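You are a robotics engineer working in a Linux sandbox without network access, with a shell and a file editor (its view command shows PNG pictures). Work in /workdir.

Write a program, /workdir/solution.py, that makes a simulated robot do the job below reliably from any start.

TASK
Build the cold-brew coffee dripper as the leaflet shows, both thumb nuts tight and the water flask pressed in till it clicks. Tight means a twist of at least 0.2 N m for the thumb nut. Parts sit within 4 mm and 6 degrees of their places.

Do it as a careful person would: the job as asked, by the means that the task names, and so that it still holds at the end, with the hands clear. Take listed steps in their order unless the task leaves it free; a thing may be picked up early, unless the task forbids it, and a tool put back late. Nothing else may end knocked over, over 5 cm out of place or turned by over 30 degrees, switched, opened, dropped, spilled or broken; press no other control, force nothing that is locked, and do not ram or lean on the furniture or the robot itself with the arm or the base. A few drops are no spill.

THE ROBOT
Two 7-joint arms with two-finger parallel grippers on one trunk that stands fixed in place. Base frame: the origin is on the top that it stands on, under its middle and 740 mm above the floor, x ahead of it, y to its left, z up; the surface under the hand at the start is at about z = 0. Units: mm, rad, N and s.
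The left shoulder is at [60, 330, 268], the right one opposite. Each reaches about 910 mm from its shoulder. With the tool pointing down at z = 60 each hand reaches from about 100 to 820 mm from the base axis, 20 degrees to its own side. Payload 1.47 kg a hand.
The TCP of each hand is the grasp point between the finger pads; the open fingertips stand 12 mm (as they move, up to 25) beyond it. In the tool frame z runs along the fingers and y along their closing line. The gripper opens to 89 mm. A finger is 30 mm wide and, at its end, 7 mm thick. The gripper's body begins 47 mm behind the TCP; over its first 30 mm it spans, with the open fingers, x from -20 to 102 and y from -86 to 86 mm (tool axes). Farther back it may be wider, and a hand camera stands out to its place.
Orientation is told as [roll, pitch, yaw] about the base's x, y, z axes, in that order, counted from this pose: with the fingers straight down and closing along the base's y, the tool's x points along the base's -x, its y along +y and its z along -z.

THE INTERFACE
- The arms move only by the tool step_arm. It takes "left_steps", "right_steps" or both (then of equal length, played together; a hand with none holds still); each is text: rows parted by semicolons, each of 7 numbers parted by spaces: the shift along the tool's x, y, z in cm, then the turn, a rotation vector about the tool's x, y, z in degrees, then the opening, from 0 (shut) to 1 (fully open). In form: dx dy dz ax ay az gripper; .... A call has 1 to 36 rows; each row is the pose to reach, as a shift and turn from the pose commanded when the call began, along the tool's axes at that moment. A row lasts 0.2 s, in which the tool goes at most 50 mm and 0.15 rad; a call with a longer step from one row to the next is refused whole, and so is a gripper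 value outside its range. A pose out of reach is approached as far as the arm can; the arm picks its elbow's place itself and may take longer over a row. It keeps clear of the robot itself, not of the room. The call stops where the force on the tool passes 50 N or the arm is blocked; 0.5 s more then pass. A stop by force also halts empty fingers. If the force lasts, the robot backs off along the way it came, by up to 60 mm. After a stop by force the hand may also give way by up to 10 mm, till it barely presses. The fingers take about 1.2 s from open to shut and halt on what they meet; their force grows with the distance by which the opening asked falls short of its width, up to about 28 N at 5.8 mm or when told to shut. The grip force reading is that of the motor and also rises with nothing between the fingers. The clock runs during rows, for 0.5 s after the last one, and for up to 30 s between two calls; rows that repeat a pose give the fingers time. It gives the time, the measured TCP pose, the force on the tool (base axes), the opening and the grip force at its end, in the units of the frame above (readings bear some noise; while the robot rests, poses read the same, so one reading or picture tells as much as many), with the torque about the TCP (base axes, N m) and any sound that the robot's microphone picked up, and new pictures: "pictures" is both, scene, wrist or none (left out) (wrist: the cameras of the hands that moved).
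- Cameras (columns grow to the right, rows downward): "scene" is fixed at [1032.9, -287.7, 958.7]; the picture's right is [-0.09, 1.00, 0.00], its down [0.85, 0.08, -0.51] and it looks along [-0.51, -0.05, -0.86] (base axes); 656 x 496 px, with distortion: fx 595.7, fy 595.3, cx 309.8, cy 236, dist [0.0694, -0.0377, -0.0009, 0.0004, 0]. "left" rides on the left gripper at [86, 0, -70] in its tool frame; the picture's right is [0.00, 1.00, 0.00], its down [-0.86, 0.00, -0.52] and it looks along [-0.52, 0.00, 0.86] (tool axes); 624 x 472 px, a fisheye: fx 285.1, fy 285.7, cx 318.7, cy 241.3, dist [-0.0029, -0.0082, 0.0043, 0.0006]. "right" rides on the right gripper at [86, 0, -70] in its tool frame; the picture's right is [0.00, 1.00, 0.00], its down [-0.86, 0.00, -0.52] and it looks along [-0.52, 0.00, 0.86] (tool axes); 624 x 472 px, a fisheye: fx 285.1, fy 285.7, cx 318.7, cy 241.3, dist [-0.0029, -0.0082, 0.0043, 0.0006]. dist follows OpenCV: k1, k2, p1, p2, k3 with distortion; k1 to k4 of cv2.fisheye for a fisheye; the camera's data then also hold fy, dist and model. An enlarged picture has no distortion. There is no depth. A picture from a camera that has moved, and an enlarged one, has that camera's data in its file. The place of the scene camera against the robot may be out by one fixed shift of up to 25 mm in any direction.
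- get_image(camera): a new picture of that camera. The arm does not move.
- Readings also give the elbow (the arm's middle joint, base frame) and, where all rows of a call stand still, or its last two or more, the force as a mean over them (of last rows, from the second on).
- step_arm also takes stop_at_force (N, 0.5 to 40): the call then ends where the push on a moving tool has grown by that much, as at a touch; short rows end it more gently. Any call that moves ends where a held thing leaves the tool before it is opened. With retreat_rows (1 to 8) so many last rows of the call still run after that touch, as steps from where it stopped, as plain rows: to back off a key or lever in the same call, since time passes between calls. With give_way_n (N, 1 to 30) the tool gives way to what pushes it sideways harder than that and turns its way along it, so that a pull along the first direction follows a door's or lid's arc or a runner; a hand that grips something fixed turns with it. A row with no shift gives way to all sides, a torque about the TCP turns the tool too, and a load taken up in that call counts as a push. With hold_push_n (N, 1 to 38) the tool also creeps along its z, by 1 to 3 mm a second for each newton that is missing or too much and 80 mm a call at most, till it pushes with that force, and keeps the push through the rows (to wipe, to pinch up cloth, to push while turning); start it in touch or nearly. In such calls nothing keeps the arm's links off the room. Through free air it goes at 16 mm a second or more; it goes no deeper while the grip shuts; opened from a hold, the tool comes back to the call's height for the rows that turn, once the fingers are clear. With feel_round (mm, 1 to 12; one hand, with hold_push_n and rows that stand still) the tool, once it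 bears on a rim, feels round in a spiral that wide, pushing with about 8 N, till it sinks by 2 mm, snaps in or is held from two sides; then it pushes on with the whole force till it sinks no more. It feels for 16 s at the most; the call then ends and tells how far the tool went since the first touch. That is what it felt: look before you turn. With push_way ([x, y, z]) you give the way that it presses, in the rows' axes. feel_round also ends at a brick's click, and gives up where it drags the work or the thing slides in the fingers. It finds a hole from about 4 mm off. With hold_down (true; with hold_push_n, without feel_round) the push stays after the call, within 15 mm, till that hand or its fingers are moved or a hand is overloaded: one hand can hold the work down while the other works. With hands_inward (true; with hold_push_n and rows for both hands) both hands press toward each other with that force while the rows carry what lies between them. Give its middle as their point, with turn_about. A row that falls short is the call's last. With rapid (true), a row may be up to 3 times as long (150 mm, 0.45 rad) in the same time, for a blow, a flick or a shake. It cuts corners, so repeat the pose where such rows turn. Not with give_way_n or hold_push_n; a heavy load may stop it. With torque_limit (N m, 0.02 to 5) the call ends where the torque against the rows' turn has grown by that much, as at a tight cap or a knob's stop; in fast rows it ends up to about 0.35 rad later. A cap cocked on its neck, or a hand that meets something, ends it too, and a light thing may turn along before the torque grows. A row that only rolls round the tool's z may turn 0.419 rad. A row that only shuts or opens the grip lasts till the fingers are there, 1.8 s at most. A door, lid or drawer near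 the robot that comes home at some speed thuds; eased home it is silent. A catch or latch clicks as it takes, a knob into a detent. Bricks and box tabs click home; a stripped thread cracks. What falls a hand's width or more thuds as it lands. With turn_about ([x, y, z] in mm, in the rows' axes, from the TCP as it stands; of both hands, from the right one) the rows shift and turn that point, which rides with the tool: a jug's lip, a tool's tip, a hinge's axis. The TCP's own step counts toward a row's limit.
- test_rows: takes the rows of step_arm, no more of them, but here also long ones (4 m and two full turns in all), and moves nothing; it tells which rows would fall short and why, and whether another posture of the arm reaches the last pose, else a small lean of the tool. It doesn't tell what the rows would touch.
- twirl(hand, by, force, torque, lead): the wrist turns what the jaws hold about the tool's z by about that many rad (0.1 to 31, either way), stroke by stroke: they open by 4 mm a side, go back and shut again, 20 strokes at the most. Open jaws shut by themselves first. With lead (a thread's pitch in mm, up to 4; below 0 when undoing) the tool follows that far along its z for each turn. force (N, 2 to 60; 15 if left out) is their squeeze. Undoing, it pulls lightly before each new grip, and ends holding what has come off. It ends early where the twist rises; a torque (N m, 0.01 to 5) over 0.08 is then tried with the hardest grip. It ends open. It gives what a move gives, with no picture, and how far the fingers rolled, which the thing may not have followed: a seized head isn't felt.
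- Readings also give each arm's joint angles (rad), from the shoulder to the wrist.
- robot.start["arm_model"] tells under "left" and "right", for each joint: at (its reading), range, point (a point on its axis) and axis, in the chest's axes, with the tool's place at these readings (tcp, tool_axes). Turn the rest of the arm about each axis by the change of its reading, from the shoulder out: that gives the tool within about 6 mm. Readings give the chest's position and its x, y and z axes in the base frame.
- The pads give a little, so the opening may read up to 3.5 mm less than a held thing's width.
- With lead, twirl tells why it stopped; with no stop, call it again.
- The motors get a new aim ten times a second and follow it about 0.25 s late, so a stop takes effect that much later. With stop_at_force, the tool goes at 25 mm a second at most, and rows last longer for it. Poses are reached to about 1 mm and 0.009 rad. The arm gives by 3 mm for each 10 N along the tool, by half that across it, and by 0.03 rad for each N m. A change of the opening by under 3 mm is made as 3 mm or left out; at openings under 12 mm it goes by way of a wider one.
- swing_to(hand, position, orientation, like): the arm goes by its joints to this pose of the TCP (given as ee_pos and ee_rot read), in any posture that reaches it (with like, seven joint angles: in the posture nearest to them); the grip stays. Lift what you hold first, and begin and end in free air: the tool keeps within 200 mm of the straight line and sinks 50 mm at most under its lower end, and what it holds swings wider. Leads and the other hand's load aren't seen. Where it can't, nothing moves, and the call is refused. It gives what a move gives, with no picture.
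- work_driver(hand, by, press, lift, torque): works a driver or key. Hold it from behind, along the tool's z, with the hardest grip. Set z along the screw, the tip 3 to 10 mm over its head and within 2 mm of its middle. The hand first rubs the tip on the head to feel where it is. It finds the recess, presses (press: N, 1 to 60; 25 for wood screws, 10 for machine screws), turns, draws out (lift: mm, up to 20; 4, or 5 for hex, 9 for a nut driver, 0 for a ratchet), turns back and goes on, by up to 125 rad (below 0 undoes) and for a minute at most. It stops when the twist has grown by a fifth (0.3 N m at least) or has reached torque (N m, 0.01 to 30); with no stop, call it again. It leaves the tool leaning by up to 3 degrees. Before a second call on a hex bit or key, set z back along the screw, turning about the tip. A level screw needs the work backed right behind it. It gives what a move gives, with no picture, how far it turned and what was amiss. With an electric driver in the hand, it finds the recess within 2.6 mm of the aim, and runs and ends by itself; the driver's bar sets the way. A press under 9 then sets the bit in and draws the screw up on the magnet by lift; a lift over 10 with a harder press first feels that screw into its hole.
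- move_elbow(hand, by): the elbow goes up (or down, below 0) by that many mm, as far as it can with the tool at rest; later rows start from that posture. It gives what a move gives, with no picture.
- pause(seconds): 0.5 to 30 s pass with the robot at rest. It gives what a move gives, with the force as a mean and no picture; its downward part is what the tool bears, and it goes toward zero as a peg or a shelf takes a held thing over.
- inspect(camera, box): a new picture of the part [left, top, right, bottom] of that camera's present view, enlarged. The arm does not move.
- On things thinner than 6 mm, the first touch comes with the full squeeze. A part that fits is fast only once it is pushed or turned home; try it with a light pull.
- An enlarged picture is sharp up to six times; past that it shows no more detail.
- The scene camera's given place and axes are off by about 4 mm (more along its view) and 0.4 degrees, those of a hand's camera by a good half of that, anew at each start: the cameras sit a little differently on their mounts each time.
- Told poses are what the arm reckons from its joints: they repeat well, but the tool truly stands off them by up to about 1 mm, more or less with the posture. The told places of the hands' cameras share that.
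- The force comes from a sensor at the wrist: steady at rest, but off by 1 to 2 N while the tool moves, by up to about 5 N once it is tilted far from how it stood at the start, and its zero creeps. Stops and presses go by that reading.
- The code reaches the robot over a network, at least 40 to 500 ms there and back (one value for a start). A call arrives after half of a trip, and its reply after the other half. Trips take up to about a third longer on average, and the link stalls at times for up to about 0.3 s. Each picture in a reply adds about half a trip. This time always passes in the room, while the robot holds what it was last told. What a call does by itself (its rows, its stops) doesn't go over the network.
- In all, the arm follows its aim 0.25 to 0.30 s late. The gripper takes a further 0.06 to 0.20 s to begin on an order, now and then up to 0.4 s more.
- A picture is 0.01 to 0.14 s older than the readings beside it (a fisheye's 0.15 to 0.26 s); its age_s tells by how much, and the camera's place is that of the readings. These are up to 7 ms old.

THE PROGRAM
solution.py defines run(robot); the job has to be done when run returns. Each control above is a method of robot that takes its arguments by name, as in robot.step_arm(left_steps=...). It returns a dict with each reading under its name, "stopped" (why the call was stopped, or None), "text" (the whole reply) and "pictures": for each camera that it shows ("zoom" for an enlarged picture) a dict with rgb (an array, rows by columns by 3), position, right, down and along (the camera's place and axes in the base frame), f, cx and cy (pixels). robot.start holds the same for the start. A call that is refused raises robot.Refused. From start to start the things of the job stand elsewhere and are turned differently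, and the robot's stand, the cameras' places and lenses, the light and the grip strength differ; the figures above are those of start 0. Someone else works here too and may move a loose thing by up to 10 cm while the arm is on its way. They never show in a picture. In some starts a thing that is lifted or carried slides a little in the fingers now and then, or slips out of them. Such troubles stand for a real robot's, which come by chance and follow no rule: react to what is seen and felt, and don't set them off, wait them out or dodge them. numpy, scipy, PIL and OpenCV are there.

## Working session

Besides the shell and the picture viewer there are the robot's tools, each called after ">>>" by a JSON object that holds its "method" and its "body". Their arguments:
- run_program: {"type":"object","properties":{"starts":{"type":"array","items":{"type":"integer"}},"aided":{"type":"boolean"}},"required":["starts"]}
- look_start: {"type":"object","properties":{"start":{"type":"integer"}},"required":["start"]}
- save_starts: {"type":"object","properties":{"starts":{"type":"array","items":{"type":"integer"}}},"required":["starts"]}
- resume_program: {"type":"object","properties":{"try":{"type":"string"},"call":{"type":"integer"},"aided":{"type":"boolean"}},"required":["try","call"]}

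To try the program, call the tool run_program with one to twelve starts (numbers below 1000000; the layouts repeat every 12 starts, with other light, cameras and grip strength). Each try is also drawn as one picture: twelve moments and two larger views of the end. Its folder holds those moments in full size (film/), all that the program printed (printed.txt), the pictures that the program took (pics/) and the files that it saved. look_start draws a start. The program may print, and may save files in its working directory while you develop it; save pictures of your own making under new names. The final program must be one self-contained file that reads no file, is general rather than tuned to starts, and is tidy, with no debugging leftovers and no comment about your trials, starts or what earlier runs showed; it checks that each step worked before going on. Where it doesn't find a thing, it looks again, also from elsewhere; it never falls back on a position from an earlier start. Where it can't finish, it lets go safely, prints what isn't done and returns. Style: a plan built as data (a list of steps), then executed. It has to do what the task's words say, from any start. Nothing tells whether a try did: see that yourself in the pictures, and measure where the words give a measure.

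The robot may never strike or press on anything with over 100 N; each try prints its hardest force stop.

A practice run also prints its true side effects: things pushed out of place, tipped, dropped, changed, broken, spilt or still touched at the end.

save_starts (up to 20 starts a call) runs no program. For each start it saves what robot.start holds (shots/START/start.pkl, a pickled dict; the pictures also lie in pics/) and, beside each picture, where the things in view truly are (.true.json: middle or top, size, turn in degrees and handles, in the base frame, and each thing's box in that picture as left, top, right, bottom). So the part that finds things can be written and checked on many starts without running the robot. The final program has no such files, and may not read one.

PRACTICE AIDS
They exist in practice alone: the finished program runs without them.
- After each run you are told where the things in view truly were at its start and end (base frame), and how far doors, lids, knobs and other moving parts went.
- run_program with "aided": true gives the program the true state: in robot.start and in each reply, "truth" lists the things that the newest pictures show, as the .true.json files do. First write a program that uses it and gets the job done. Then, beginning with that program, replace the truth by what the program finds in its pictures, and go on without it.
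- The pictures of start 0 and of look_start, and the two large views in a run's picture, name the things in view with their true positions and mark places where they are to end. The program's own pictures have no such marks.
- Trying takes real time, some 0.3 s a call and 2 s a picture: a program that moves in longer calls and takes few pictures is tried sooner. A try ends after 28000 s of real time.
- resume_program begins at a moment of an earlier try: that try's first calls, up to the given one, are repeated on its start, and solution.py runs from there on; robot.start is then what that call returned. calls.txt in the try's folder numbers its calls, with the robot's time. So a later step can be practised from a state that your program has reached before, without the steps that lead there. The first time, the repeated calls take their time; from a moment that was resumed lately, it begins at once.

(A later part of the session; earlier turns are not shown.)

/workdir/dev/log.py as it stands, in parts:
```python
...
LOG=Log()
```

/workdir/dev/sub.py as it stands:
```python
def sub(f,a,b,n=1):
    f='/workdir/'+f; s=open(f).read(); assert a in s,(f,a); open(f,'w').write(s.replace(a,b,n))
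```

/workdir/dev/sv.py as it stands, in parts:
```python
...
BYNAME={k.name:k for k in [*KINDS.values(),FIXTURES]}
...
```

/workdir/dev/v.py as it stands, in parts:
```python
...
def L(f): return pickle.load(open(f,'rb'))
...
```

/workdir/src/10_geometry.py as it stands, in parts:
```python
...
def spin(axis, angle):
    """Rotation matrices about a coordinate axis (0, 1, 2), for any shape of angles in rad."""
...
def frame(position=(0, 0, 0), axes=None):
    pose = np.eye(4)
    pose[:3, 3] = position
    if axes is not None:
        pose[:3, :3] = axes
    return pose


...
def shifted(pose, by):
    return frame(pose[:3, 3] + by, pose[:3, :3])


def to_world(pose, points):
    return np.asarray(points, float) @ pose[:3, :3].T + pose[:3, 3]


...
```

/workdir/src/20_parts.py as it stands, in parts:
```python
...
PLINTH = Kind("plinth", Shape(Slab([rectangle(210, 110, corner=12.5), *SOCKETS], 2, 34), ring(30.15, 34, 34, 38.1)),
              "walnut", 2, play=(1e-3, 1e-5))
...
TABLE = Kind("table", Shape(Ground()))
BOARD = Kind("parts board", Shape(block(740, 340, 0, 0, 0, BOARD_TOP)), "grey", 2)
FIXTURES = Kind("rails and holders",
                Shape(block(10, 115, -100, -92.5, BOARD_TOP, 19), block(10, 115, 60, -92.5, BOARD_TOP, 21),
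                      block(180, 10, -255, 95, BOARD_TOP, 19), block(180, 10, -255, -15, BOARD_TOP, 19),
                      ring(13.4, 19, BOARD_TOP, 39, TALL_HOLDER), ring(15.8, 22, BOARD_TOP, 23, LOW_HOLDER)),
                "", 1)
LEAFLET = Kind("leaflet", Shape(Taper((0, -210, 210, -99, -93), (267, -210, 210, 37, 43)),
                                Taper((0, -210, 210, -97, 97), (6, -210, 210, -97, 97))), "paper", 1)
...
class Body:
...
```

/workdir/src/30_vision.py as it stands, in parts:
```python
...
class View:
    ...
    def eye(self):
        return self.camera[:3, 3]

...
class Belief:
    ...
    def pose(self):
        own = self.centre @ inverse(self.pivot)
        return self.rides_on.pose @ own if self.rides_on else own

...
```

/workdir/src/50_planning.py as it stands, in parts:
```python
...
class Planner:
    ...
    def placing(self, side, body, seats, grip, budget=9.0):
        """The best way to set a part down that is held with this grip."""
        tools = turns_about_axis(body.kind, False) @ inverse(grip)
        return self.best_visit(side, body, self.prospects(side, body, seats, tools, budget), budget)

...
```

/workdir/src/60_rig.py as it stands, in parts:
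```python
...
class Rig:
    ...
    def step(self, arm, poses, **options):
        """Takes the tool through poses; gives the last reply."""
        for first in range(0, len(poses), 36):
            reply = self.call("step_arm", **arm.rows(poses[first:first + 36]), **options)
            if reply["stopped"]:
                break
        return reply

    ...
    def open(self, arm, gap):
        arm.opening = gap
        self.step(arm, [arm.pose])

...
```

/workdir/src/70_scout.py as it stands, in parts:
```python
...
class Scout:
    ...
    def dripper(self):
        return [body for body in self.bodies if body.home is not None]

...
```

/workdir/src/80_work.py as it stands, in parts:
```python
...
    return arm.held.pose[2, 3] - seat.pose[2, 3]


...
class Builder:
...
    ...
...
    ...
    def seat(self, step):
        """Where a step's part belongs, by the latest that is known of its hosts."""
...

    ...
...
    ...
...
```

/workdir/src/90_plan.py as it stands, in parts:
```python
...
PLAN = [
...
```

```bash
        agreement, (pose,) = best_fit(lambda play: [(body.shape, grip_belief(arm, play))], [view],
                                      self.blinds(body), (*PLAYS, 12, 12, 12))
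        if agreement > SURE * body.kind.clarity:
            arm.hold(body, pose)
        return agreement > SURE * body.kind.clarity

    def track_dripper(self, views, near, plays=PLAYS):
        """Measures the dripper near a point: it may sway as a whole, and each part in its play."""
        parts = self.dripper()

        def items(play):
            motion = Belief(np.eye(4), play, play / 250, frame(near))
            return [(part.shape, Belief(part.pose, *part.kind.play, rides_on=motion)) for part in parts]

        agreement, poses = best_fit(items, views, self.blinds(*parts), plays)
        if agreement > SURE:
            for part, pose in zip(parts, poses):
                part.pose = pose
        return agreement > SURE

    def close_views(self, body):
        """Enlarged views of a part from unlike sides."""
        middle, views = body.middle, []
        facing = np.degrees(yaw_of(SHOULDER["right"] - middle))
        for rise, bearing in ((50, 55), (50, -55), (50, 180), (85, 0)):
            arm = self.lookout(middle, 170 + body.shape.reach, rise, facing + bearing, [body, *self.dripper()])
            if arm:
                views.append(self.rig.close_up(arm.side, around(body, 18)))
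                if angle_between(views[0].eye - middle, views[-1].eye - middle) > 0.6:
                    break
        return views

    def examine(self, body, views):
        """Tells whether a loose part is in some close views, and puts its pose right."""
        merit, pose = self.measure(body, views, [body.pose, *look_alikes(body.kind, body.pose)], (3,))
        if merit < 0.82:
            other = recognise(body.kind, views, body.middle, [known for known in self.bodies if known is not body])[1]
            if other is not None:
                merit, pose = max((merit, pose), self.measure(body, views, [other], (3,)), key=merit_of)
        if merit > CERTAIN:
            body.pose = pose
        return merit > CERTAIN


class Searcher(Scout):
    """Finds things whose place isn't known."""

    def find_plinth(self, views, known, spots):
        poll = Poll(views, self.one(BOARD).pose, (480, 280), [], heights=(25, 45))
        merit, pose = max([(0, None), *(recognise(PLINTH, views, spot, known)
                                        for spot in [*spots, *poll.spots(PLINTH, known, 3)])], key=merit_of)
        LOG.say("plinth", merit, pose)  #DEV
        return pose if merit > SURE else None

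    def overview(self):
        """Finds the board, the leaflet and the plinth from high above."""
        for control in (self.rig.withdraw, self.rig.park):
            for side in SIDES[::-1]:
                control(self.rig.arms[side])
        arm, scene, fresh = self.rig.arms["right"], self.rig.picture("scene"), []
        for reach, bearings in ((420, (-45, 5, 55)), (620, (65, 25, -15))):
            fresh += [self.rig.picture(arm.side) for bearing in bearings
                      if self.aim(arm, SHOULDER[arm.side] * [1, 1, 0] + reach * heading(np.radians(bearing)),
                                  520, 75, bearing + 180)]
            LOG.views("over", [scene, *fresh])  #DEV
            poll = Poll([scene, *fresh], frame((400, 0, 0)), (600, 950), [], 12, np.arange(BOARD_TOP, 300, 36))
            finds = {kind: poll.sheet(kind, *face) for kind, face in SHEETS.items()}
            LOG.say("sheets", *[(kind.name, round(merit, 2), pose[:3, 3], round(np.degrees(np.arctan2(pose[1, 0], pose[0, 0])))) for kind, (merit, pose) in finds.items()])  #DEV
            self.bodies[1:] = [Body(kind, pose) for kind, (merit, pose) in finds.items() if merit > 0.4]
            if len(self.bodies) == 3 and fresh:
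                self.tune(arm.side, fresh)
                pose = self.find_plinth(fresh, self.bodies, [])
                if pose is not None:
                    self.bodies.append(Body(PLINTH, pose, np.eye(4)))
                    return
        raise Setback("the board, the plinth and the leaflet weren't all found")

    def tour(self, stations, distance=320):
        """Wide views of (point, rise, bearing) stations."""
        arms = (self.lookout(point, distance, rise, bearing, self.bodies) for point, rise, bearing in stations)
        return [self.rig.picture(arm.side) for arm in arms if arm]

    def rounds(self):
        """Stations from which the whole board shows, and others that show it and the table round it differently."""
        board = self.one(BOARD).pose
        yaw = np.degrees(yaw_of(board[:3, 0]))
        return [[(to_world(board, (u, v, 20)), rise, yaw + bearing) for v, rise, bearing in sides for u in spots]
                for spots, sides in (((-280, -90, 100, 290), ((-70, 80, 90), (70, 55, -90), (0, 55, 90))),
                                     ((-330, -110, 110, 330), ((-170, 60, 0), (170, 60, 180), (0, 45, 45))))]

    def settle_board(self, views):
        """Puts the board, the table and the leaflet right, and adds the board's fixtures."""
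        for body in (self.one(BOARD), self.one(LEAFLET)):
            belief = flat_belief(body.pose, 15)
            agreement = fit([(body.shape, belief)], views, self.blinds(body), (30, 20, 12, 8, 5, 3))
            LOG.say(body.kind.name, agreement, belief.pose[:3, 3], np.degrees(np.arctan2(belief.pose[1, 0], belief.pose[0, 0])))  #DEV
            body.pose = levelled(belief.pose)
        pose = self.one(TABLE).pose = self.one(BOARD).pose
        pose[2, 3] = self.one(PLINTH).pose[2, 3] - BOARD_TOP
        self.bodies.append(Body(FIXTURES, max(
            (pose, pose @ frame(axes=spin(2, np.pi))),
            key=lambda pose: fit([(FIXTURES.shape, flat_belief(pose, 1))], views, self.blinds(), (3, 2, 1.5)))))

    def confirm(self, kind, poses):
        """Adds a part at the first of the poses where a close look shows one; tells whether it did."""
        for pose in poses:
            body, found = Body(kind, pose), False
            self.bodies.append(body)
            try:
                found = self.examine(body, self.close_views(body))
            finally:
                if not found:
                    self.bodies.remove(body)
            if found:
                return True
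        return False

    def gather(self, kinds, views, poll):
        """Adds the parts of these kinds that show in the views; gives the kinds that don't."""
        LOG.views("tour", views)  #DEV
        missing = []
        for kind in kinds:
            finds = []
            for spot in poll.spots(kind, self.bodies, 5):
                finds.append(recognise(kind, views, spot, self.bodies))
                if finds[-1][0] > 0.9 * kind.clarity:
                    break
            finds.sort(key=merit_of, reverse=True)
            LOG.say("gather", kind.name, *[(round(m, 2), Body(kind, p).middle.round()) for m, p in finds if p is not None])  #DEV
            if not self.confirm(kind, [pose for merit, pose in finds[:3] if merit > LIKELY]):
                missing.append(kind)
        return missing

    def search(self, kinds, views):
        """Tours the table round after round till parts of all these kinds are found."""
        for stations in self.rounds():
            views = views + self.tour(stations)
            if not any(body.kind is FIXTURES for body in self.bodies):
                self.settle_board(views)
            kinds = self.gather(kinds, views, Poll(views, self.one(BOARD).pose, (560, 380), [self.one(LEAFLET)]))
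            if not kinds:
                return
        raise Setback("can't find the " + ", the ".join(kind.name for kind in kinds))

    def survey(self, kinds):
        """Finds all that stands on the table."""
        self.bodies[:] = [Body(TABLE, frame())]
        with self.planner.shunning(HAZE, frame()):
            self.overview()
        with self.planner.shunning(CROWD, self.one(BOARD).pose):
            self.calibrate(self.rig.arms["right"], 6)
            self.search(kinds, [])

    def seek(self, kind, poses, near):
        """Finds a part that has gone astray: at one of some poses, else near a point, else anywhere."""
        with self.planner.shunning(CROWD, self.one(BOARD).pose):
            if not self.confirm(kind, poses):
                views = self.tour([(near * [1, 1, 0] + 20 * Z, 55, bearing) for bearing in (45, 135, 225, 315)])
                poll = Poll(views, frame(near * [1, 1, 0]), (150, 150), [self.one(LEAFLET)],
                            heights=np.arange(10, self.height() + 50, 16))
                if self.gather([kind], views, poll):
                    self.search([kind], views)

    def seek_dripper(self):
        """Finds the dripper again, which may have been moved."""
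        plinth, height = self.one(PLINTH), self.height()
        with self.planner.shunning(HAZE, frame(Z * (height - HAZE.shape.box[1, 2]))):
            views = self.tour([(plinth.middle, 60, bearing) for bearing in (45, 135, 225, 315)], height + 220)
        pose = self.find_plinth(views, [body for body in self.bodies if body.home is None], [plinth.middle])
        if pose is None:
            raise Setback("can't find the plinth")
        self.move_dripper(pose @ frame(axes=spin(2, np.pi * (pose[:3, 0] @ plinth.pose[:3, 0] < 0))))
        self.calibrate(next(arm for arm in self.rig.arms.values() if not arm.held), 4)


E
cat > ../src/80_work.py <<'E'
# ---------------------------------------------------------------- handling


def differs(a, b, distance, angle):
    return np.any(np.array(apart(a, b)) > (distance, angle))


def over(arm, seat, height):
    """The tool pose, nearest to the present one, that holds a part squarely at a height over its seat."""
    body = arm.held
    axes = turn_onto(body.pose[:3, 2], seat.pose[:3, 2]) @ body.pose[:3, :3]
    if body.kind.folds:
        axes = axes @ spin(2, wrap(body.kind.folds * yaw_of(axes.T @ seat.pose[:3, 0])) / body.kind.folds)
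    return frame(seat.pose[:3, 3] + height * Z, axes) @ inverse(arm.grip)


def height_over(arm, seat):
    return arm.held.pose[2, 3] - seat.pose[2, 3]


class Hands:
    """Takes parts up and sets them down."""

    def __init__(self, rig, scout):
        self.rig, self.planner, self.scout = rig, rig.planner, scout
        self.origin = None      # the seat from which the held part was taken

    def approach(self, body, visit):
        """Brings an open hand to a part, looking at that on the way; gives the arm."""
        arm, tool = self.rig.arms[visit.side], inverse(visit.grip)
        self.scout.prepare(arm)
        self.rig.withdraw(arm, visit.opening)
        self.rig.swing(arm, visit.back_joints)
        for way, pace in ((35, 10), (0, 4)):
            view = self.rig.close_up(arm.side, around(body, 15))
            if body.home is None and not self.scout.track(view, body):
                raise Astray(body, "isn't where it was")
            if body.home is not None and not self.scout.track_dripper([view], body.middle):
                raise Astray(self.scout.one(PLINTH), "isn't where it was")
            goal = body.pose @ tool
            if differs(goal, visit.pose, 9, 0.2):
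                raise Setback(f"the {body.kind.name} has moved")
            try:
                self.rig.glide(arm, shifted(goal, -way * goal[:3, 2]), pace, stop_at_force=6)
            except Setback:
                self.planner.barred.append((arm.side, visit.pose))
                raise
        return arm

    def look_in_hand(self, arm, view=None):
        if not self.scout.track_held(view or self.rig.close_up(arm.side, around(arm.held, 15)), arm):
            self.rig.settle()
            raise Astray(arm.held, "doesn't lie in the hand as it should")

    def pick(self, body, visit, entry=0.0):
        """Takes a part up, out of a guide as deep as entry; gives the arm."""
        arm = self.approach(body, visit)
        self.origin = Seat(body.pose, entry)
        self.rig.open(arm, 0)
        if abs(arm.gap + 0.3 - body.kind.grip[2]) > 3:
            self.planner.barred.append((arm.side, visit.pose))
            self.rig.open(arm, visit.opening)
            raise Astray(body, "isn't between the fingers as it should be")
        arm.hold(body, arm.pose @ with_axis_across(inverse(arm.pose) @ body.pose, body.kind))
        lifts = [shifted(arm.pose, pose[:3, 3] - visit.pose[:3, 3]) for pose in visit.lifts]
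        if self.rig.step(arm, lifts, stop_at_force=15)["stopped"]:
            self.rig.settle()
            raise Setback(f"the {body.kind.name} caught on something")
        self.look_in_hand(arm)
        return arm

    def descend(self, arm, seat, gate):
        """Lowers a held part till it meets something, slowly at the gate and near its seat."""
        heights = [height_over(arm, seat)]
        while heights[-1] > -6:
            heights.append(heights[-1] - (4 if 8 < heights[-1] < gate - 4 else 1))
        self.rig.step(arm, [shifted(arm.pose, (height - heights[0]) * Z) for height in heights], stop_at_force=5)

    def release(self, arm, visit):
        """Opens the hand and takes it back along its axis."""
        arm.held = None
        self.rig.open(arm, visit.opening)
        self.rig.glide(arm, shifted(arm.pose, visit.backs[-1][:3, 3] - visit.pose[:3, 3]), 10, stop_at_force=8)

    def put_down(self, arm, seats):
        """Sets a held part down in one of some seats; tells whether there was a way to."""
        body = arm.held
        visit = self.planner.placing(arm.side, body, seats, arm.grip)
        if not visit:
            return False
        self.rig.swing(arm, visit.lift_joints)
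        self.scout.track_held(self.rig.close_up(arm.side, around(body, 15)), arm)
        seat = Seat(visit.pose @ visit.grip)
        self.rig.step(arm, straight(arm.pose, over(arm, seat, 8), 8), stop_at_force=5)
        self.descend(arm, seat, 0)
        self.release(arm, visit)
        if not self.scout.track(self.rig.close_up(arm.side, around(body, 15)), body):
            raise Astray(body, "didn't stay where it was put")
        return True

    def resting_places(self, body):
        """Groups of free seats for a part: upright if it can stand, and lying if it is round or long."""
        return [self.planner.resting_places(body, lying) for lying in (False, True)
                if (body.kind.folds != 2 if lying else body.kind.stands)]

    def put_aside(self, arm):
        """Sets a held part down on a free spot, or else where it came from."""
        self.rig.withdraw(arm)
        groups = self.resting_places(arm.held)
        return any(self.put_down(arm, seats) for seats in (groups[0], [self.origin], groups[-1]))

    def relay(self, body, entry):
        """Takes a part to a free spot, where it can be gripped anew; tells whether there was a way to."""
        for seats in self.resting_places(body):
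            visit = self.planner.transfer(body, seats, entry=entry)
            if visit:
                arm = self.pick(body, visit, entry)
                if not self.put_down(arm, seats):
                    raise Setback(f"there is no way to set the {body.kind.name} down")
                return True
        return False


# ---------------------------------------------------------------- the steps


@dataclass
class Survey:
    """Finds the board, the leaflet, the plinth and the loose parts."""
    kinds: tuple
    title = "find the parts"
    action = "survey"


@dataclass
class Fit:
    """Sets a part on its hosts, with its foot at a place in the frame of each."""
    part: str
    kind: Kind
    hosts: tuple
    place: tuple
    entry: float        # how far above its place the part begins to be guided
    gate: float         # how far above its place the guide gets tight
    rest: float = 0.0   # how far above its place it comes to rest by itself
    action = "install"

    @property
    def title(self):
        return f"set in the {self.part}"


@dataclass
class Tighten:
    """Turns a nut till it takes a twist (N m)."""
    part: str
    torque: float
    title: str
    action = "tighten"


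@dataclass
class Press:
    """Presses a part down by its rim, harder each time (N), till it clicks."""
    part: str
    forces: tuple
    title: str
    action = "press"


ATTEMPTS = 8
THREAD_PITCH = 1.25
RIM_GAP = 49.0      # the opening at which both fingertips bear on the flask's rim


class Builder:
    """Carries out the steps of a plan."""

    def __init__(self, robot, plan):
        self.plan, self.bodies = plan, []
        self.rig = Rig(robot, self.bodies)
        self.planner, self.scout = self.rig.planner, Searcher(self.rig)
        self.hands = Hands(self.rig, self.scout)
        self.fits = {step.part: step for step in plan if isinstance(step, Fit)}
        self.parts = {}         # the bodies of the dripper, by name
        self.done = []          # steps
        self.astray = []        # bodies that have to be found again
        self.at_nut = None      # the visit of a hand that has set a nut on and is still round it

    def carry_out(self):
        """Works through the plan; gives the steps that aren't done."""
        setbacks, troubled = collections.Counter(), False
        while left := [step for step in self.plan if step not in self.done]:
            step = left[0]
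            LOG.say("=====", step.title); LOG.save()  #DEV
            try:
                if troubled and self.parts:
                    self.recover(step)
                getattr(self, step.action)(step)
                self.done.append(step)
                self.planner.barred.clear()
                troubled = False
            except (Setback, ValueError, self.rig.robot.Refused) as setback:
                print(f"{step.title}: {setback}")
                LOG.say("SETBACK", setback, "" if isinstance(setback, Setback) else traceback.format_exc())  #DEV
                if isinstance(setback, Astray) and self.parts and setback.body not in self.astray:
                    self.astray.append(setback.body)
                setbacks[step.title] += 1
                troubled, self.at_nut = True, None
                if setbacks[step.title] == ATTEMPTS:
                    break
        self.stand_clear()
        return left

    def clear_hands(self):
        """Leaves both hands empty and out from among things."""
        for arm in self.rig.arms.values():
            if arm.held:
                self.rig.open(arm, 0)
                self.hands.put_aside(arm)
            if not arm.held and arm.opening == 0:
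                self.rig.open(arm, min(FULL_GAP, arm.gap + 10))
            self.rig.withdraw(arm)

    def recover(self, step):
        """Puts down what is held, and finds again what has gone astray."""
        for body in self.astray:
            if body in self.planner.things() and body.home is None and gaps(around(body, 0), self.planner.things(body)).min() > 8:
                self.bodies.remove(body)
        self.clear_hands()
        for body in sorted(self.astray, key=lambda body: body.kind is not PLINTH):
            if body.kind is PLINTH:
                self.scout.seek_dripper()
            elif all(arm.held is not body for arm in self.rig.arms.values()):
                poses = [body.pose] if body in self.bodies else []
                self.bodies[:] = [other for other in self.bodies if other is not body]
                if isinstance(step, Fit) and step.kind is body.kind and not poses and self.depth(step, body, 60):
                    poses = [shifted(self.seat(step).pose, step.rest * Z)]
                self.scout.seek(body.kind, poses, body.middle)
            self.astray.remove(body)

    def stand_clear(self):
        for _ in range(3):
            with contextlib.suppress(Setback, ValueError, self.rig.robot.Refused):
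                self.clear_hands()
                for arm in self.rig.arms.values():
                    self.rig.park(arm)
                return

    def survey(self, step):
        self.scout.survey(step.kinds)
        self.parts["plinth"] = self.scout.one(PLINTH)

    def seat(self, step):
        """Where a step's part belongs, by the latest that is known of its hosts."""
        gates = np.array([to_world(self.parts[host].pose, step.place + step.gate * Z) for host in step.hosts])
        along = gates[0] - gates[1] if len(gates) == 2 else self.parts["plinth"].pose[:3, 0]
        return Seat(frame(gates.mean(0) - step.gate * Z, spin(2, yaw_of(along))), step.entry)

    def loose(self):
        return [body for body in self.bodies if body.kind.grip and body.home is None]

    def depth(self, step, body, within=15):
        """How far a part that is at the place of a step has to be lifted to be free of it; 0 if it is elsewhere."""
        offset = body.pose[:3, 3] - self.seat(step).pose[:3, 3]
        return max(1, step.entry - offset[2]) if np.hypot(*offset[:2]) < within and offset[2] > -10 else 0

    def is_seated(self, step, body, rest):
        offset = body.pose[:3, 3] - self.seat(step).pose[:3, 3] - rest * Z
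        LOG.say("   seated?", offset, np.degrees(body.tilt))  #DEV
        return np.hypot(*offset[:2]) < 3.2 and abs(offset[2]) < 2.8 and body.tilt < np.radians(5)

    def fetch(self, step):
        """Takes up a part in a grip that suits its seat; one that lies wrong, or is hemmed in, is first moved."""
        for _ in range(4):
            parts = [body for body in self.loose() if body.kind is step.kind]
            for body in parts:
                entry = self.depth(step, body)
                visit = self.planner.transfer(body, [self.seat(step)], step.kind is NUT, entry)
                if visit:
                    return self.hands.pick(body, visit, entry)
            distances = {body: gaps(around(body, 0), parts, 99).min() for body in self.loose() if body not in parts}
            neighbours = sorted((body for body in distances if distances[body] < 70), key=distances.get)
            LOG.say("RELAY")  #DEV
            if not any(self.hands.relay(body, self.depth(step, body)) for body in parts + neighbours):
                break
        self.planner.barred.clear()
        raise Astray(parts[0], "can't be gripped where it seems to be")

    def line_up(self, arm, step, visit, height, first=False):
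        """Measures the held part and its seat in one picture, and holds it at a height over that.

        Tells whether it could, which it can't if the part has slid or meets something.
        """
        gate = self.seat(step).pose[:3, 3] + step.gate * Z
        view = self.rig.close_up(arm.side, np.vstack([around(arm.held, 10), gate + 35 * np.vstack([X, Y, Z, -X, -Y, -Z])]))
        self.hands.look_in_hand(arm, view)
        if not self.scout.track_dripper([view], gate, PLAYS if first else PLAYS[:1]) and first:
            raise Astray(self.parts["plinth"], "isn't where it was")
        if differs(arm.grip @ frame(Z * step.kind.grip[1]), visit.grip @ frame(Z * step.kind.grip[1]), 5, 0.09):
            return False
        goal = over(arm, self.seat(step), height)
        LOG.say("   miss", (goal @ arm.grip - arm.held.pose)[:3, 3], "h", height_over(arm, self.seat(step)), "turn", np.degrees(apart(goal, arm.pose)[1]))  #DEV
        if apart(goal, arm.pose)[1] < 0.012:
            goal = shifted(arm.pose, (goal @ arm.grip - arm.held.pose)[:3, 3])
        return not self.rig.step(arm, straight(arm.pose, goal, 5), stop_at_force=5)["stopped"]

    def sink(self, arm, step):
        """Lowers the held part into its seat, feeling round where it catches; tells whether it got there."""
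        seat = self.seat(step)
        for push in (10, 10, 16, None):
            self.hands.descend(arm, seat, step.gate)
            LOG.say("   stop at", height_over(arm, seat), arm.force)  #DEV
            if height_over(arm, seat) < step.rest + 2.5:
                return True
            if push:
                self.rig.step(arm, [arm.pose] * 2, hold_push_n=push, feel_round=3, push_way=(-arm.pose[2, :3]).tolist())
        return False

    def insert(self, arm, step):
        """Takes the held part to its seat and into it; gives the visit of the hand."""
        for _ in range(3):
            visit = self.planner.placing(arm.side, arm.held, [self.seat(step)], arm.grip)
            if not visit:
                break
            self.rig.swing(arm, visit.lift_joints)
            if step.kind.folds == 2:
                self.rig.glide(arm, shifted(arm.pose, 55 * unit(arm.held.pose[:3, 1] * np.sign(
                    arm.held.pose[:3, 1] @ (SHOULDER[arm.side] - arm.pose[:3, 3])))))
            self.rig.sounds = ""
            if (self.line_up(arm, step, visit, step.entry + 15, True) and self.line_up(arm, step, visit, step.gate + 5)
                    and self.line_up(arm, step, visit, step.gate + 3) and self.sink(arm, step)):
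                return visit
            rise = step.entry + 30 - height_over(arm, self.seat(step))
            if rise > 0:
                self.rig.glide(arm, shifted(arm.pose, rise * Z), 5, stop_at_force=25)
        raise Setback(f"the {step.part} doesn't go in")

    def verify(self, arm, step, body, rest):
        """Makes sure that a part that has been let go of sits at a height over its place."""
        view = self.rig.close_up(arm.side, around(body, 25))
        self.scout.track_dripper([view], body.middle)
        if self.scout.track(view, body) and self.is_seated(step, body, rest):
            return
        views = self.scout.close_views(body)
        self.scout.track_dripper(views, body.middle)
        if not self.scout.examine(body, views):
            raise Astray(body, "isn't in its place")
        if not self.is_seated(step, body, rest):
            raise Setback(f"the {step.part} doesn't sit right")

    def install(self, step):
        body = next((body for body in self.loose() if body.kind is step.kind and self.depth(step, body)
                     and self.is_seated(step, body, step.rest)), None)
        if not body:
            arm = next((arm for arm in self.rig.arms.values() if arm.held), None) or self.fetch(step)
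            body, visit = arm.held, self.insert(arm, step)
            if step.kind is NUT and np.hypot(*arm.grip[:2, 3]) < 1.5 and angle_between(arm.grip[:3, 2], -Z) < 0.06:
                self.at_nut, arm.held = visit, None
            else:
                self.hands.release(arm, visit)
                self.verify(arm, step, body, step.rest)
        self.adopt(step, body, step.rest)
        if not self.at_nut:
            self.scout.move_dripper(self.parts["plinth"].pose)

    def adopt(self, step, body, rest):
        """Makes a part one with the dripper, at a height over its place."""
        hosts = [self.parts[host].home for host in step.hosts]
        body.home = frame(np.mean([to_world(home, step.place) for home in hosts], 0) + rest * Z)
        body.pose = shifted(self.seat(step).pose, rest * Z)
        self.parts[step.part] = body

    def reach(self, body, tool):
        """The visit of a hand to a part of the dripper, with the tool at a pose in the part's frame."""
        for side in SIDES:
            visit = self.planner.placing(side, body, [Seat(body.pose, 30)], inverse(tool))
            if visit:
                return visit
        self.planner.barred.clear()
        raise Setback(f"no hand gets to the {body.kind.name}")

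    def tighten(self, step):
        nut, fit_step, visit = self.parts[step.part], self.fits[step.part], self.at_nut
        if not visit:
            visit = self.reach(nut, next(tool for _, axial, tool in grips(NUT) if axial))
            self.hands.approach(nut, visit)
        arm, self.at_nut = self.rig.arms[visit.side], None
        for _ in range(5):
            reply = self.rig.call("twirl", hand=arm.side, by=31, force=15, torque=step.torque, lead=THREAD_PITCH)
            if reply["stopped"]:
                break
        self.hands.release(arm, visit)
        self.adopt(fit_step, nut, 0)
        nut.home = None
        try:
            self.verify(arm, fit_step, nut, 0)
        except Setback as setback:
            height = nut.pose[2, 3] - self.seat(fit_step).pose[2, 3]
            if isinstance(setback, Astray) or not self.depth(fit_step, nut, 4):
                self.done.remove(fit_step)
            else:
                self.adopt(fit_step, nut, height)
            raise
        self.adopt(fit_step, nut, 0)
        if "torque asked for" not in (reply["stopped"] or ""):
            raise Setback(f"the {step.part} didn't take the twist")

    def press(self, step):
        body = self.parts[step.part]
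        visit = self.reach(body, frame(Z * (body.shape.box[1, 2] + fingertip(RIM_GAP) + 5), POINTING_DOWN))
        visit.opening = RIM_GAP
        arm = self.hands.approach(body, visit)
        start = arm.pose
        for force in step.forces:
            way = int(arm.pose[2, 3] - start[2, 3]) + 23
            self.rig.step(arm, [shifted(arm.pose, -k * Z) for k in range(1, way)],
                          **({"stop_at_force": force} if force <= 40 else {}))
            if clicked := any(sound in self.rig.sounds for sound in ("snap", "click")):
                break
        self.rig.glide(arm, shifted(start, 55 * Z), 10)
        if not clicked:
            raise Setback(f"the {step.part} didn't click")
        self.adopt(self.fits[step.part], body, 0)


E
cat > ../src/90_plan.py <<'E'
# ---------------------------------------------------------------- the plan

POSTS = ("first post", "second post")
PLAN = [
    Survey((NARROW_SHELF, WIDE_SHELF, POST, POST, FLASK, LID, GLASS, CARAFE, VALVE, NUT, NUT, SIEVE)),
    Fit("first post", POST, ("plinth",), (SPAN, 0, 8), entry=26, gate=26),
    Fit("second post", POST, ("plinth",), (-SPAN, 0, 8), entry=26, gate=26),
    Fit("carafe", CARAFE, ("plinth",), (0, 0, 34), entry=4, gate=4),
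    Fit("wide shelf", WIDE_SHELF, POSTS, (0, 0, 121.9), entry=124, gate=100),
    Fit("grounds glass", GLASS, ("wide shelf",), (0, 0, -12), entry=22, gate=22),
    Fit("sieve", SIEVE, ("grounds glass",), (0, 0, 45.1), entry=25, gate=25),
    Fit("narrow shelf", NARROW_SHELF, POSTS, (0, 0, 221.9), entry=24, gate=24),
    Fit("first nut", NUT, POSTS[:1], (0, 0, 232), entry=14, gate=14, rest=9),
    Tighten("first nut", 0.3, "tighten the first nut"),
    Fit("second nut", NUT, POSTS[1:], (0, 0, 232), entry=14, gate=14, rest=9),
    Tighten("second nut", 0.3, "tighten the second nut"),
    Tighten("first nut", 0.3, "make sure that the first nut is still tight"),
    Fit("valve", VALVE, ("narrow shelf",), (0, 0, -18), entry=28, gate=19),
    Fit("flask", FLASK, ("valve",), (0, 0, 32), entry=14, gate=14, rest=1.5),
    Press("flask", (22, 32, 40, 50), "press the flask in"),
    Fit("lid", LID, ("flask",), (0, 0, 78), entry=7, gate=7),
]


def run(robot):
    builder = Builder(robot, PLAN)
    LOG.rig = builder.rig  #DEV
    left = builder.carry_out()
    LOG.save()  #DEV
    print("Not done: " + "; ".join(step.title for step in left) if left else "The dripper is built.")
E
python3 - <<'E'
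from sub import *
sub('dev/log.py','s.rig=None','s.rig=None; s.hush=False')
sub('dev/log.py','        if not s.rig: return\n        f=sys','        if not s.rig or s.hush: return\n        f=sys')
sub('dev/log.py',"tag=f.f_back.f_code.co_name if f.f_code.co_name=='best_fit' else f.f_code.co_name","tag=f.f_code.co_name\n        while tag in ('best_fit','measure'): f=f.f_back; tag=f.f_code.co_name")
sub('dev/log.py',"if not l.startswith(('left','right','time','chest','stopped'))","if not l.startswith(('left','right','time','chest','stopped','fingers r')) or l.startswith('fingers r')")
E
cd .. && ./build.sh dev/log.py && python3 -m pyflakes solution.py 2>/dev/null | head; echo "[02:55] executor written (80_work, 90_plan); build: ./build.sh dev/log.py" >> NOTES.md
```

```text
2426 solution.py
```

```bash
cd /workdir/dev && python3 - <<'E'
from sub import *
sub('src/70_scout.py','facing + bearing, [body, *self.dripper()])','facing + bearing, [body])')
sub('src/80_work.py','def line_up(self, arm, step, visit, height, first=False):','def line_up(self, arm, step, grip, height, first=False):')
sub('src/80_work.py','visit.grip @ frame(Z * step.kind.grip[1]), 5, 0.09)','grip @ frame(Z * step.kind.grip[1]), 5, 0.09)')
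sub('src/80_work.py','''            visit = self.planner.placing(arm.side, arm.held, [self.seat(step)], arm.grip)
            if not visit:
                break
''','''            grip = arm.grip
            visit = self.planner.placing(arm.side, arm.held, [self.seat(step)], grip)
            if not visit:
                break
''')
sub('src/80_work.py','''            if (self.line_up(arm, step, visit, step.entry + 15, True) and self.line_up(arm, step, visit, step.gate + 5)
                    and self.line_up(arm, step, visit, step.gate + 3) and self.sink(arm, step)):''','''            if (self.line_up(arm, step, grip, step.entry + 15, True) and self.line_up(arm, step, grip, step.gate + 5)
                    and self.line_up(arm, step, grip, step.gate + 3) and self.sink(arm, step)):''')
E
cat > t15.py <<'E'
"""dry run of the executor on a kinematic fake, vision stubbed"""
import v,sv,fake,os
from sv import *
exec(open('log.py').read(),v.__dict__); LOG=v.LOG; LOG.save=lambda:None
REF=L('ref.pkl')
def one(s):
    LOG.lines.clear(); t0=time.time()
    class F(fake.Fake):
        def step_arm(f,**k):
            r=super().step_arm(**k); side='left' if 'left_steps' in k else 'right'; a=b.rig.arms[side]
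            r['stopped']=None; r['text']='heard: snap' if k.get('stop_at_force')==32 else ''
            if r[side+'_finger_gap']==0:
                r[side+'_finger_gap']=min([x for x in b.bodies if x.kind.grip],key=lambda x:np.linalg.norm(to_world(x.pose,Z*np.mean(x.kind.grip[:2]))-a.pose[:3,3])).kind.grip[2]
            return r
        def twirl(f,**k): return dict(f.r,stopped='the twist at the wrist rose to the torque asked for')
    robot=F(s); robot.r.update(stopped=None,text=''); b=Builder(robot,PLAN)
    def survey(kinds):
        ref=[Body(BYNAME[n],p) for n,p,a in REF[s]]; board=[x for x in ref if x.kind is BOARD][0]
        b.bodies[:]=[Body(TABLE,board.pose),*ref]
        if not any(x.kind is FIXTURES for x in ref): b.bodies.append(Body(FIXTURES,board.pose))
        if not any(x.kind is LEAFLET for x in ref): b.bodies.append(Body(LEAFLET,frame((348,-666,0),spin(2,np.radians(140)))))
        b.scout.one(PLINTH).home=np.eye(4)
        for a in b.rig.arms.values(): a.calibrated=True
    b.scout.survey=survey
    for n in ('track','track_held','track_dripper','examine'): setattr(b.scout,n,lambda *a:True)
    b.scout.seek=lambda kind,poses,near:b.bodies.append(Body(kind,poses[0]))
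    b.rig.close_up=lambda *a:1
    def descend(arm,seat,gate):
        st=next((x for x in PLAN if x not in b.done)); rest=getattr(st,'rest',0) if gate else (-2 if arm.held.tilt>1 else 0)
        b.rig.step(arm,[shifted(arm.pose,(rest-height_over(arm,seat))*Z)])
    b.hands.descend=descend
    left=b.carry_out()
    sw=[l for l in LOG.lines if 'swing_to' in l]
    return f"{s} left {len(left)} swings {len(sw)} left-arm {sum('swing_to l' in l for l in sw)} {time.time()-t0:.0f}s relays {sum(l.startswith('RELAY') for l in LOG.lines)} "+' | '.join(l[:400] for l in LOG.lines if l.startswith(('SETBACK','NOWAY')))
if __name__=='__main__':
    from multiprocessing import Pool
    for r in Pool(2).imap(one,[int(a) for a in sys.argv[1:]]): print(r)
E
python3 t15.py 0 9 2>&1 | tail -20 | cut -c1-900
```

```text
0 left 0 swings 49 left-arm 1 40s relays 0 
9 left 0 swings 62 left-arm 4 92s relays 4 
```

```bash
cd /workdir && wc -l src/* && cat build.sh && ls
```

```text
    15 src/00_head.py
   314 src/10_geometry.py
   120 src/20_parts.py
   216 src/30_vision.py
   248 src/33_finding.py
   165 src/40_arm.py
   363 src/50_planning.py
   182 src/60_rig.py
   319 src/70_scout.py
   426 src/80_work.py
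    30 src/90_plan.py
  2398 total
#!/bin/sh
# build.sh [extra files appended]
cd /workdir; cat src/*.py "$@" > solution.py; python3 -c "import ast;ast.parse(open('solution.py').read())" && wc -l solution.py
build.sh
dev
lg
pics
runs
shots
solution.py
src
start0
tt.py
```

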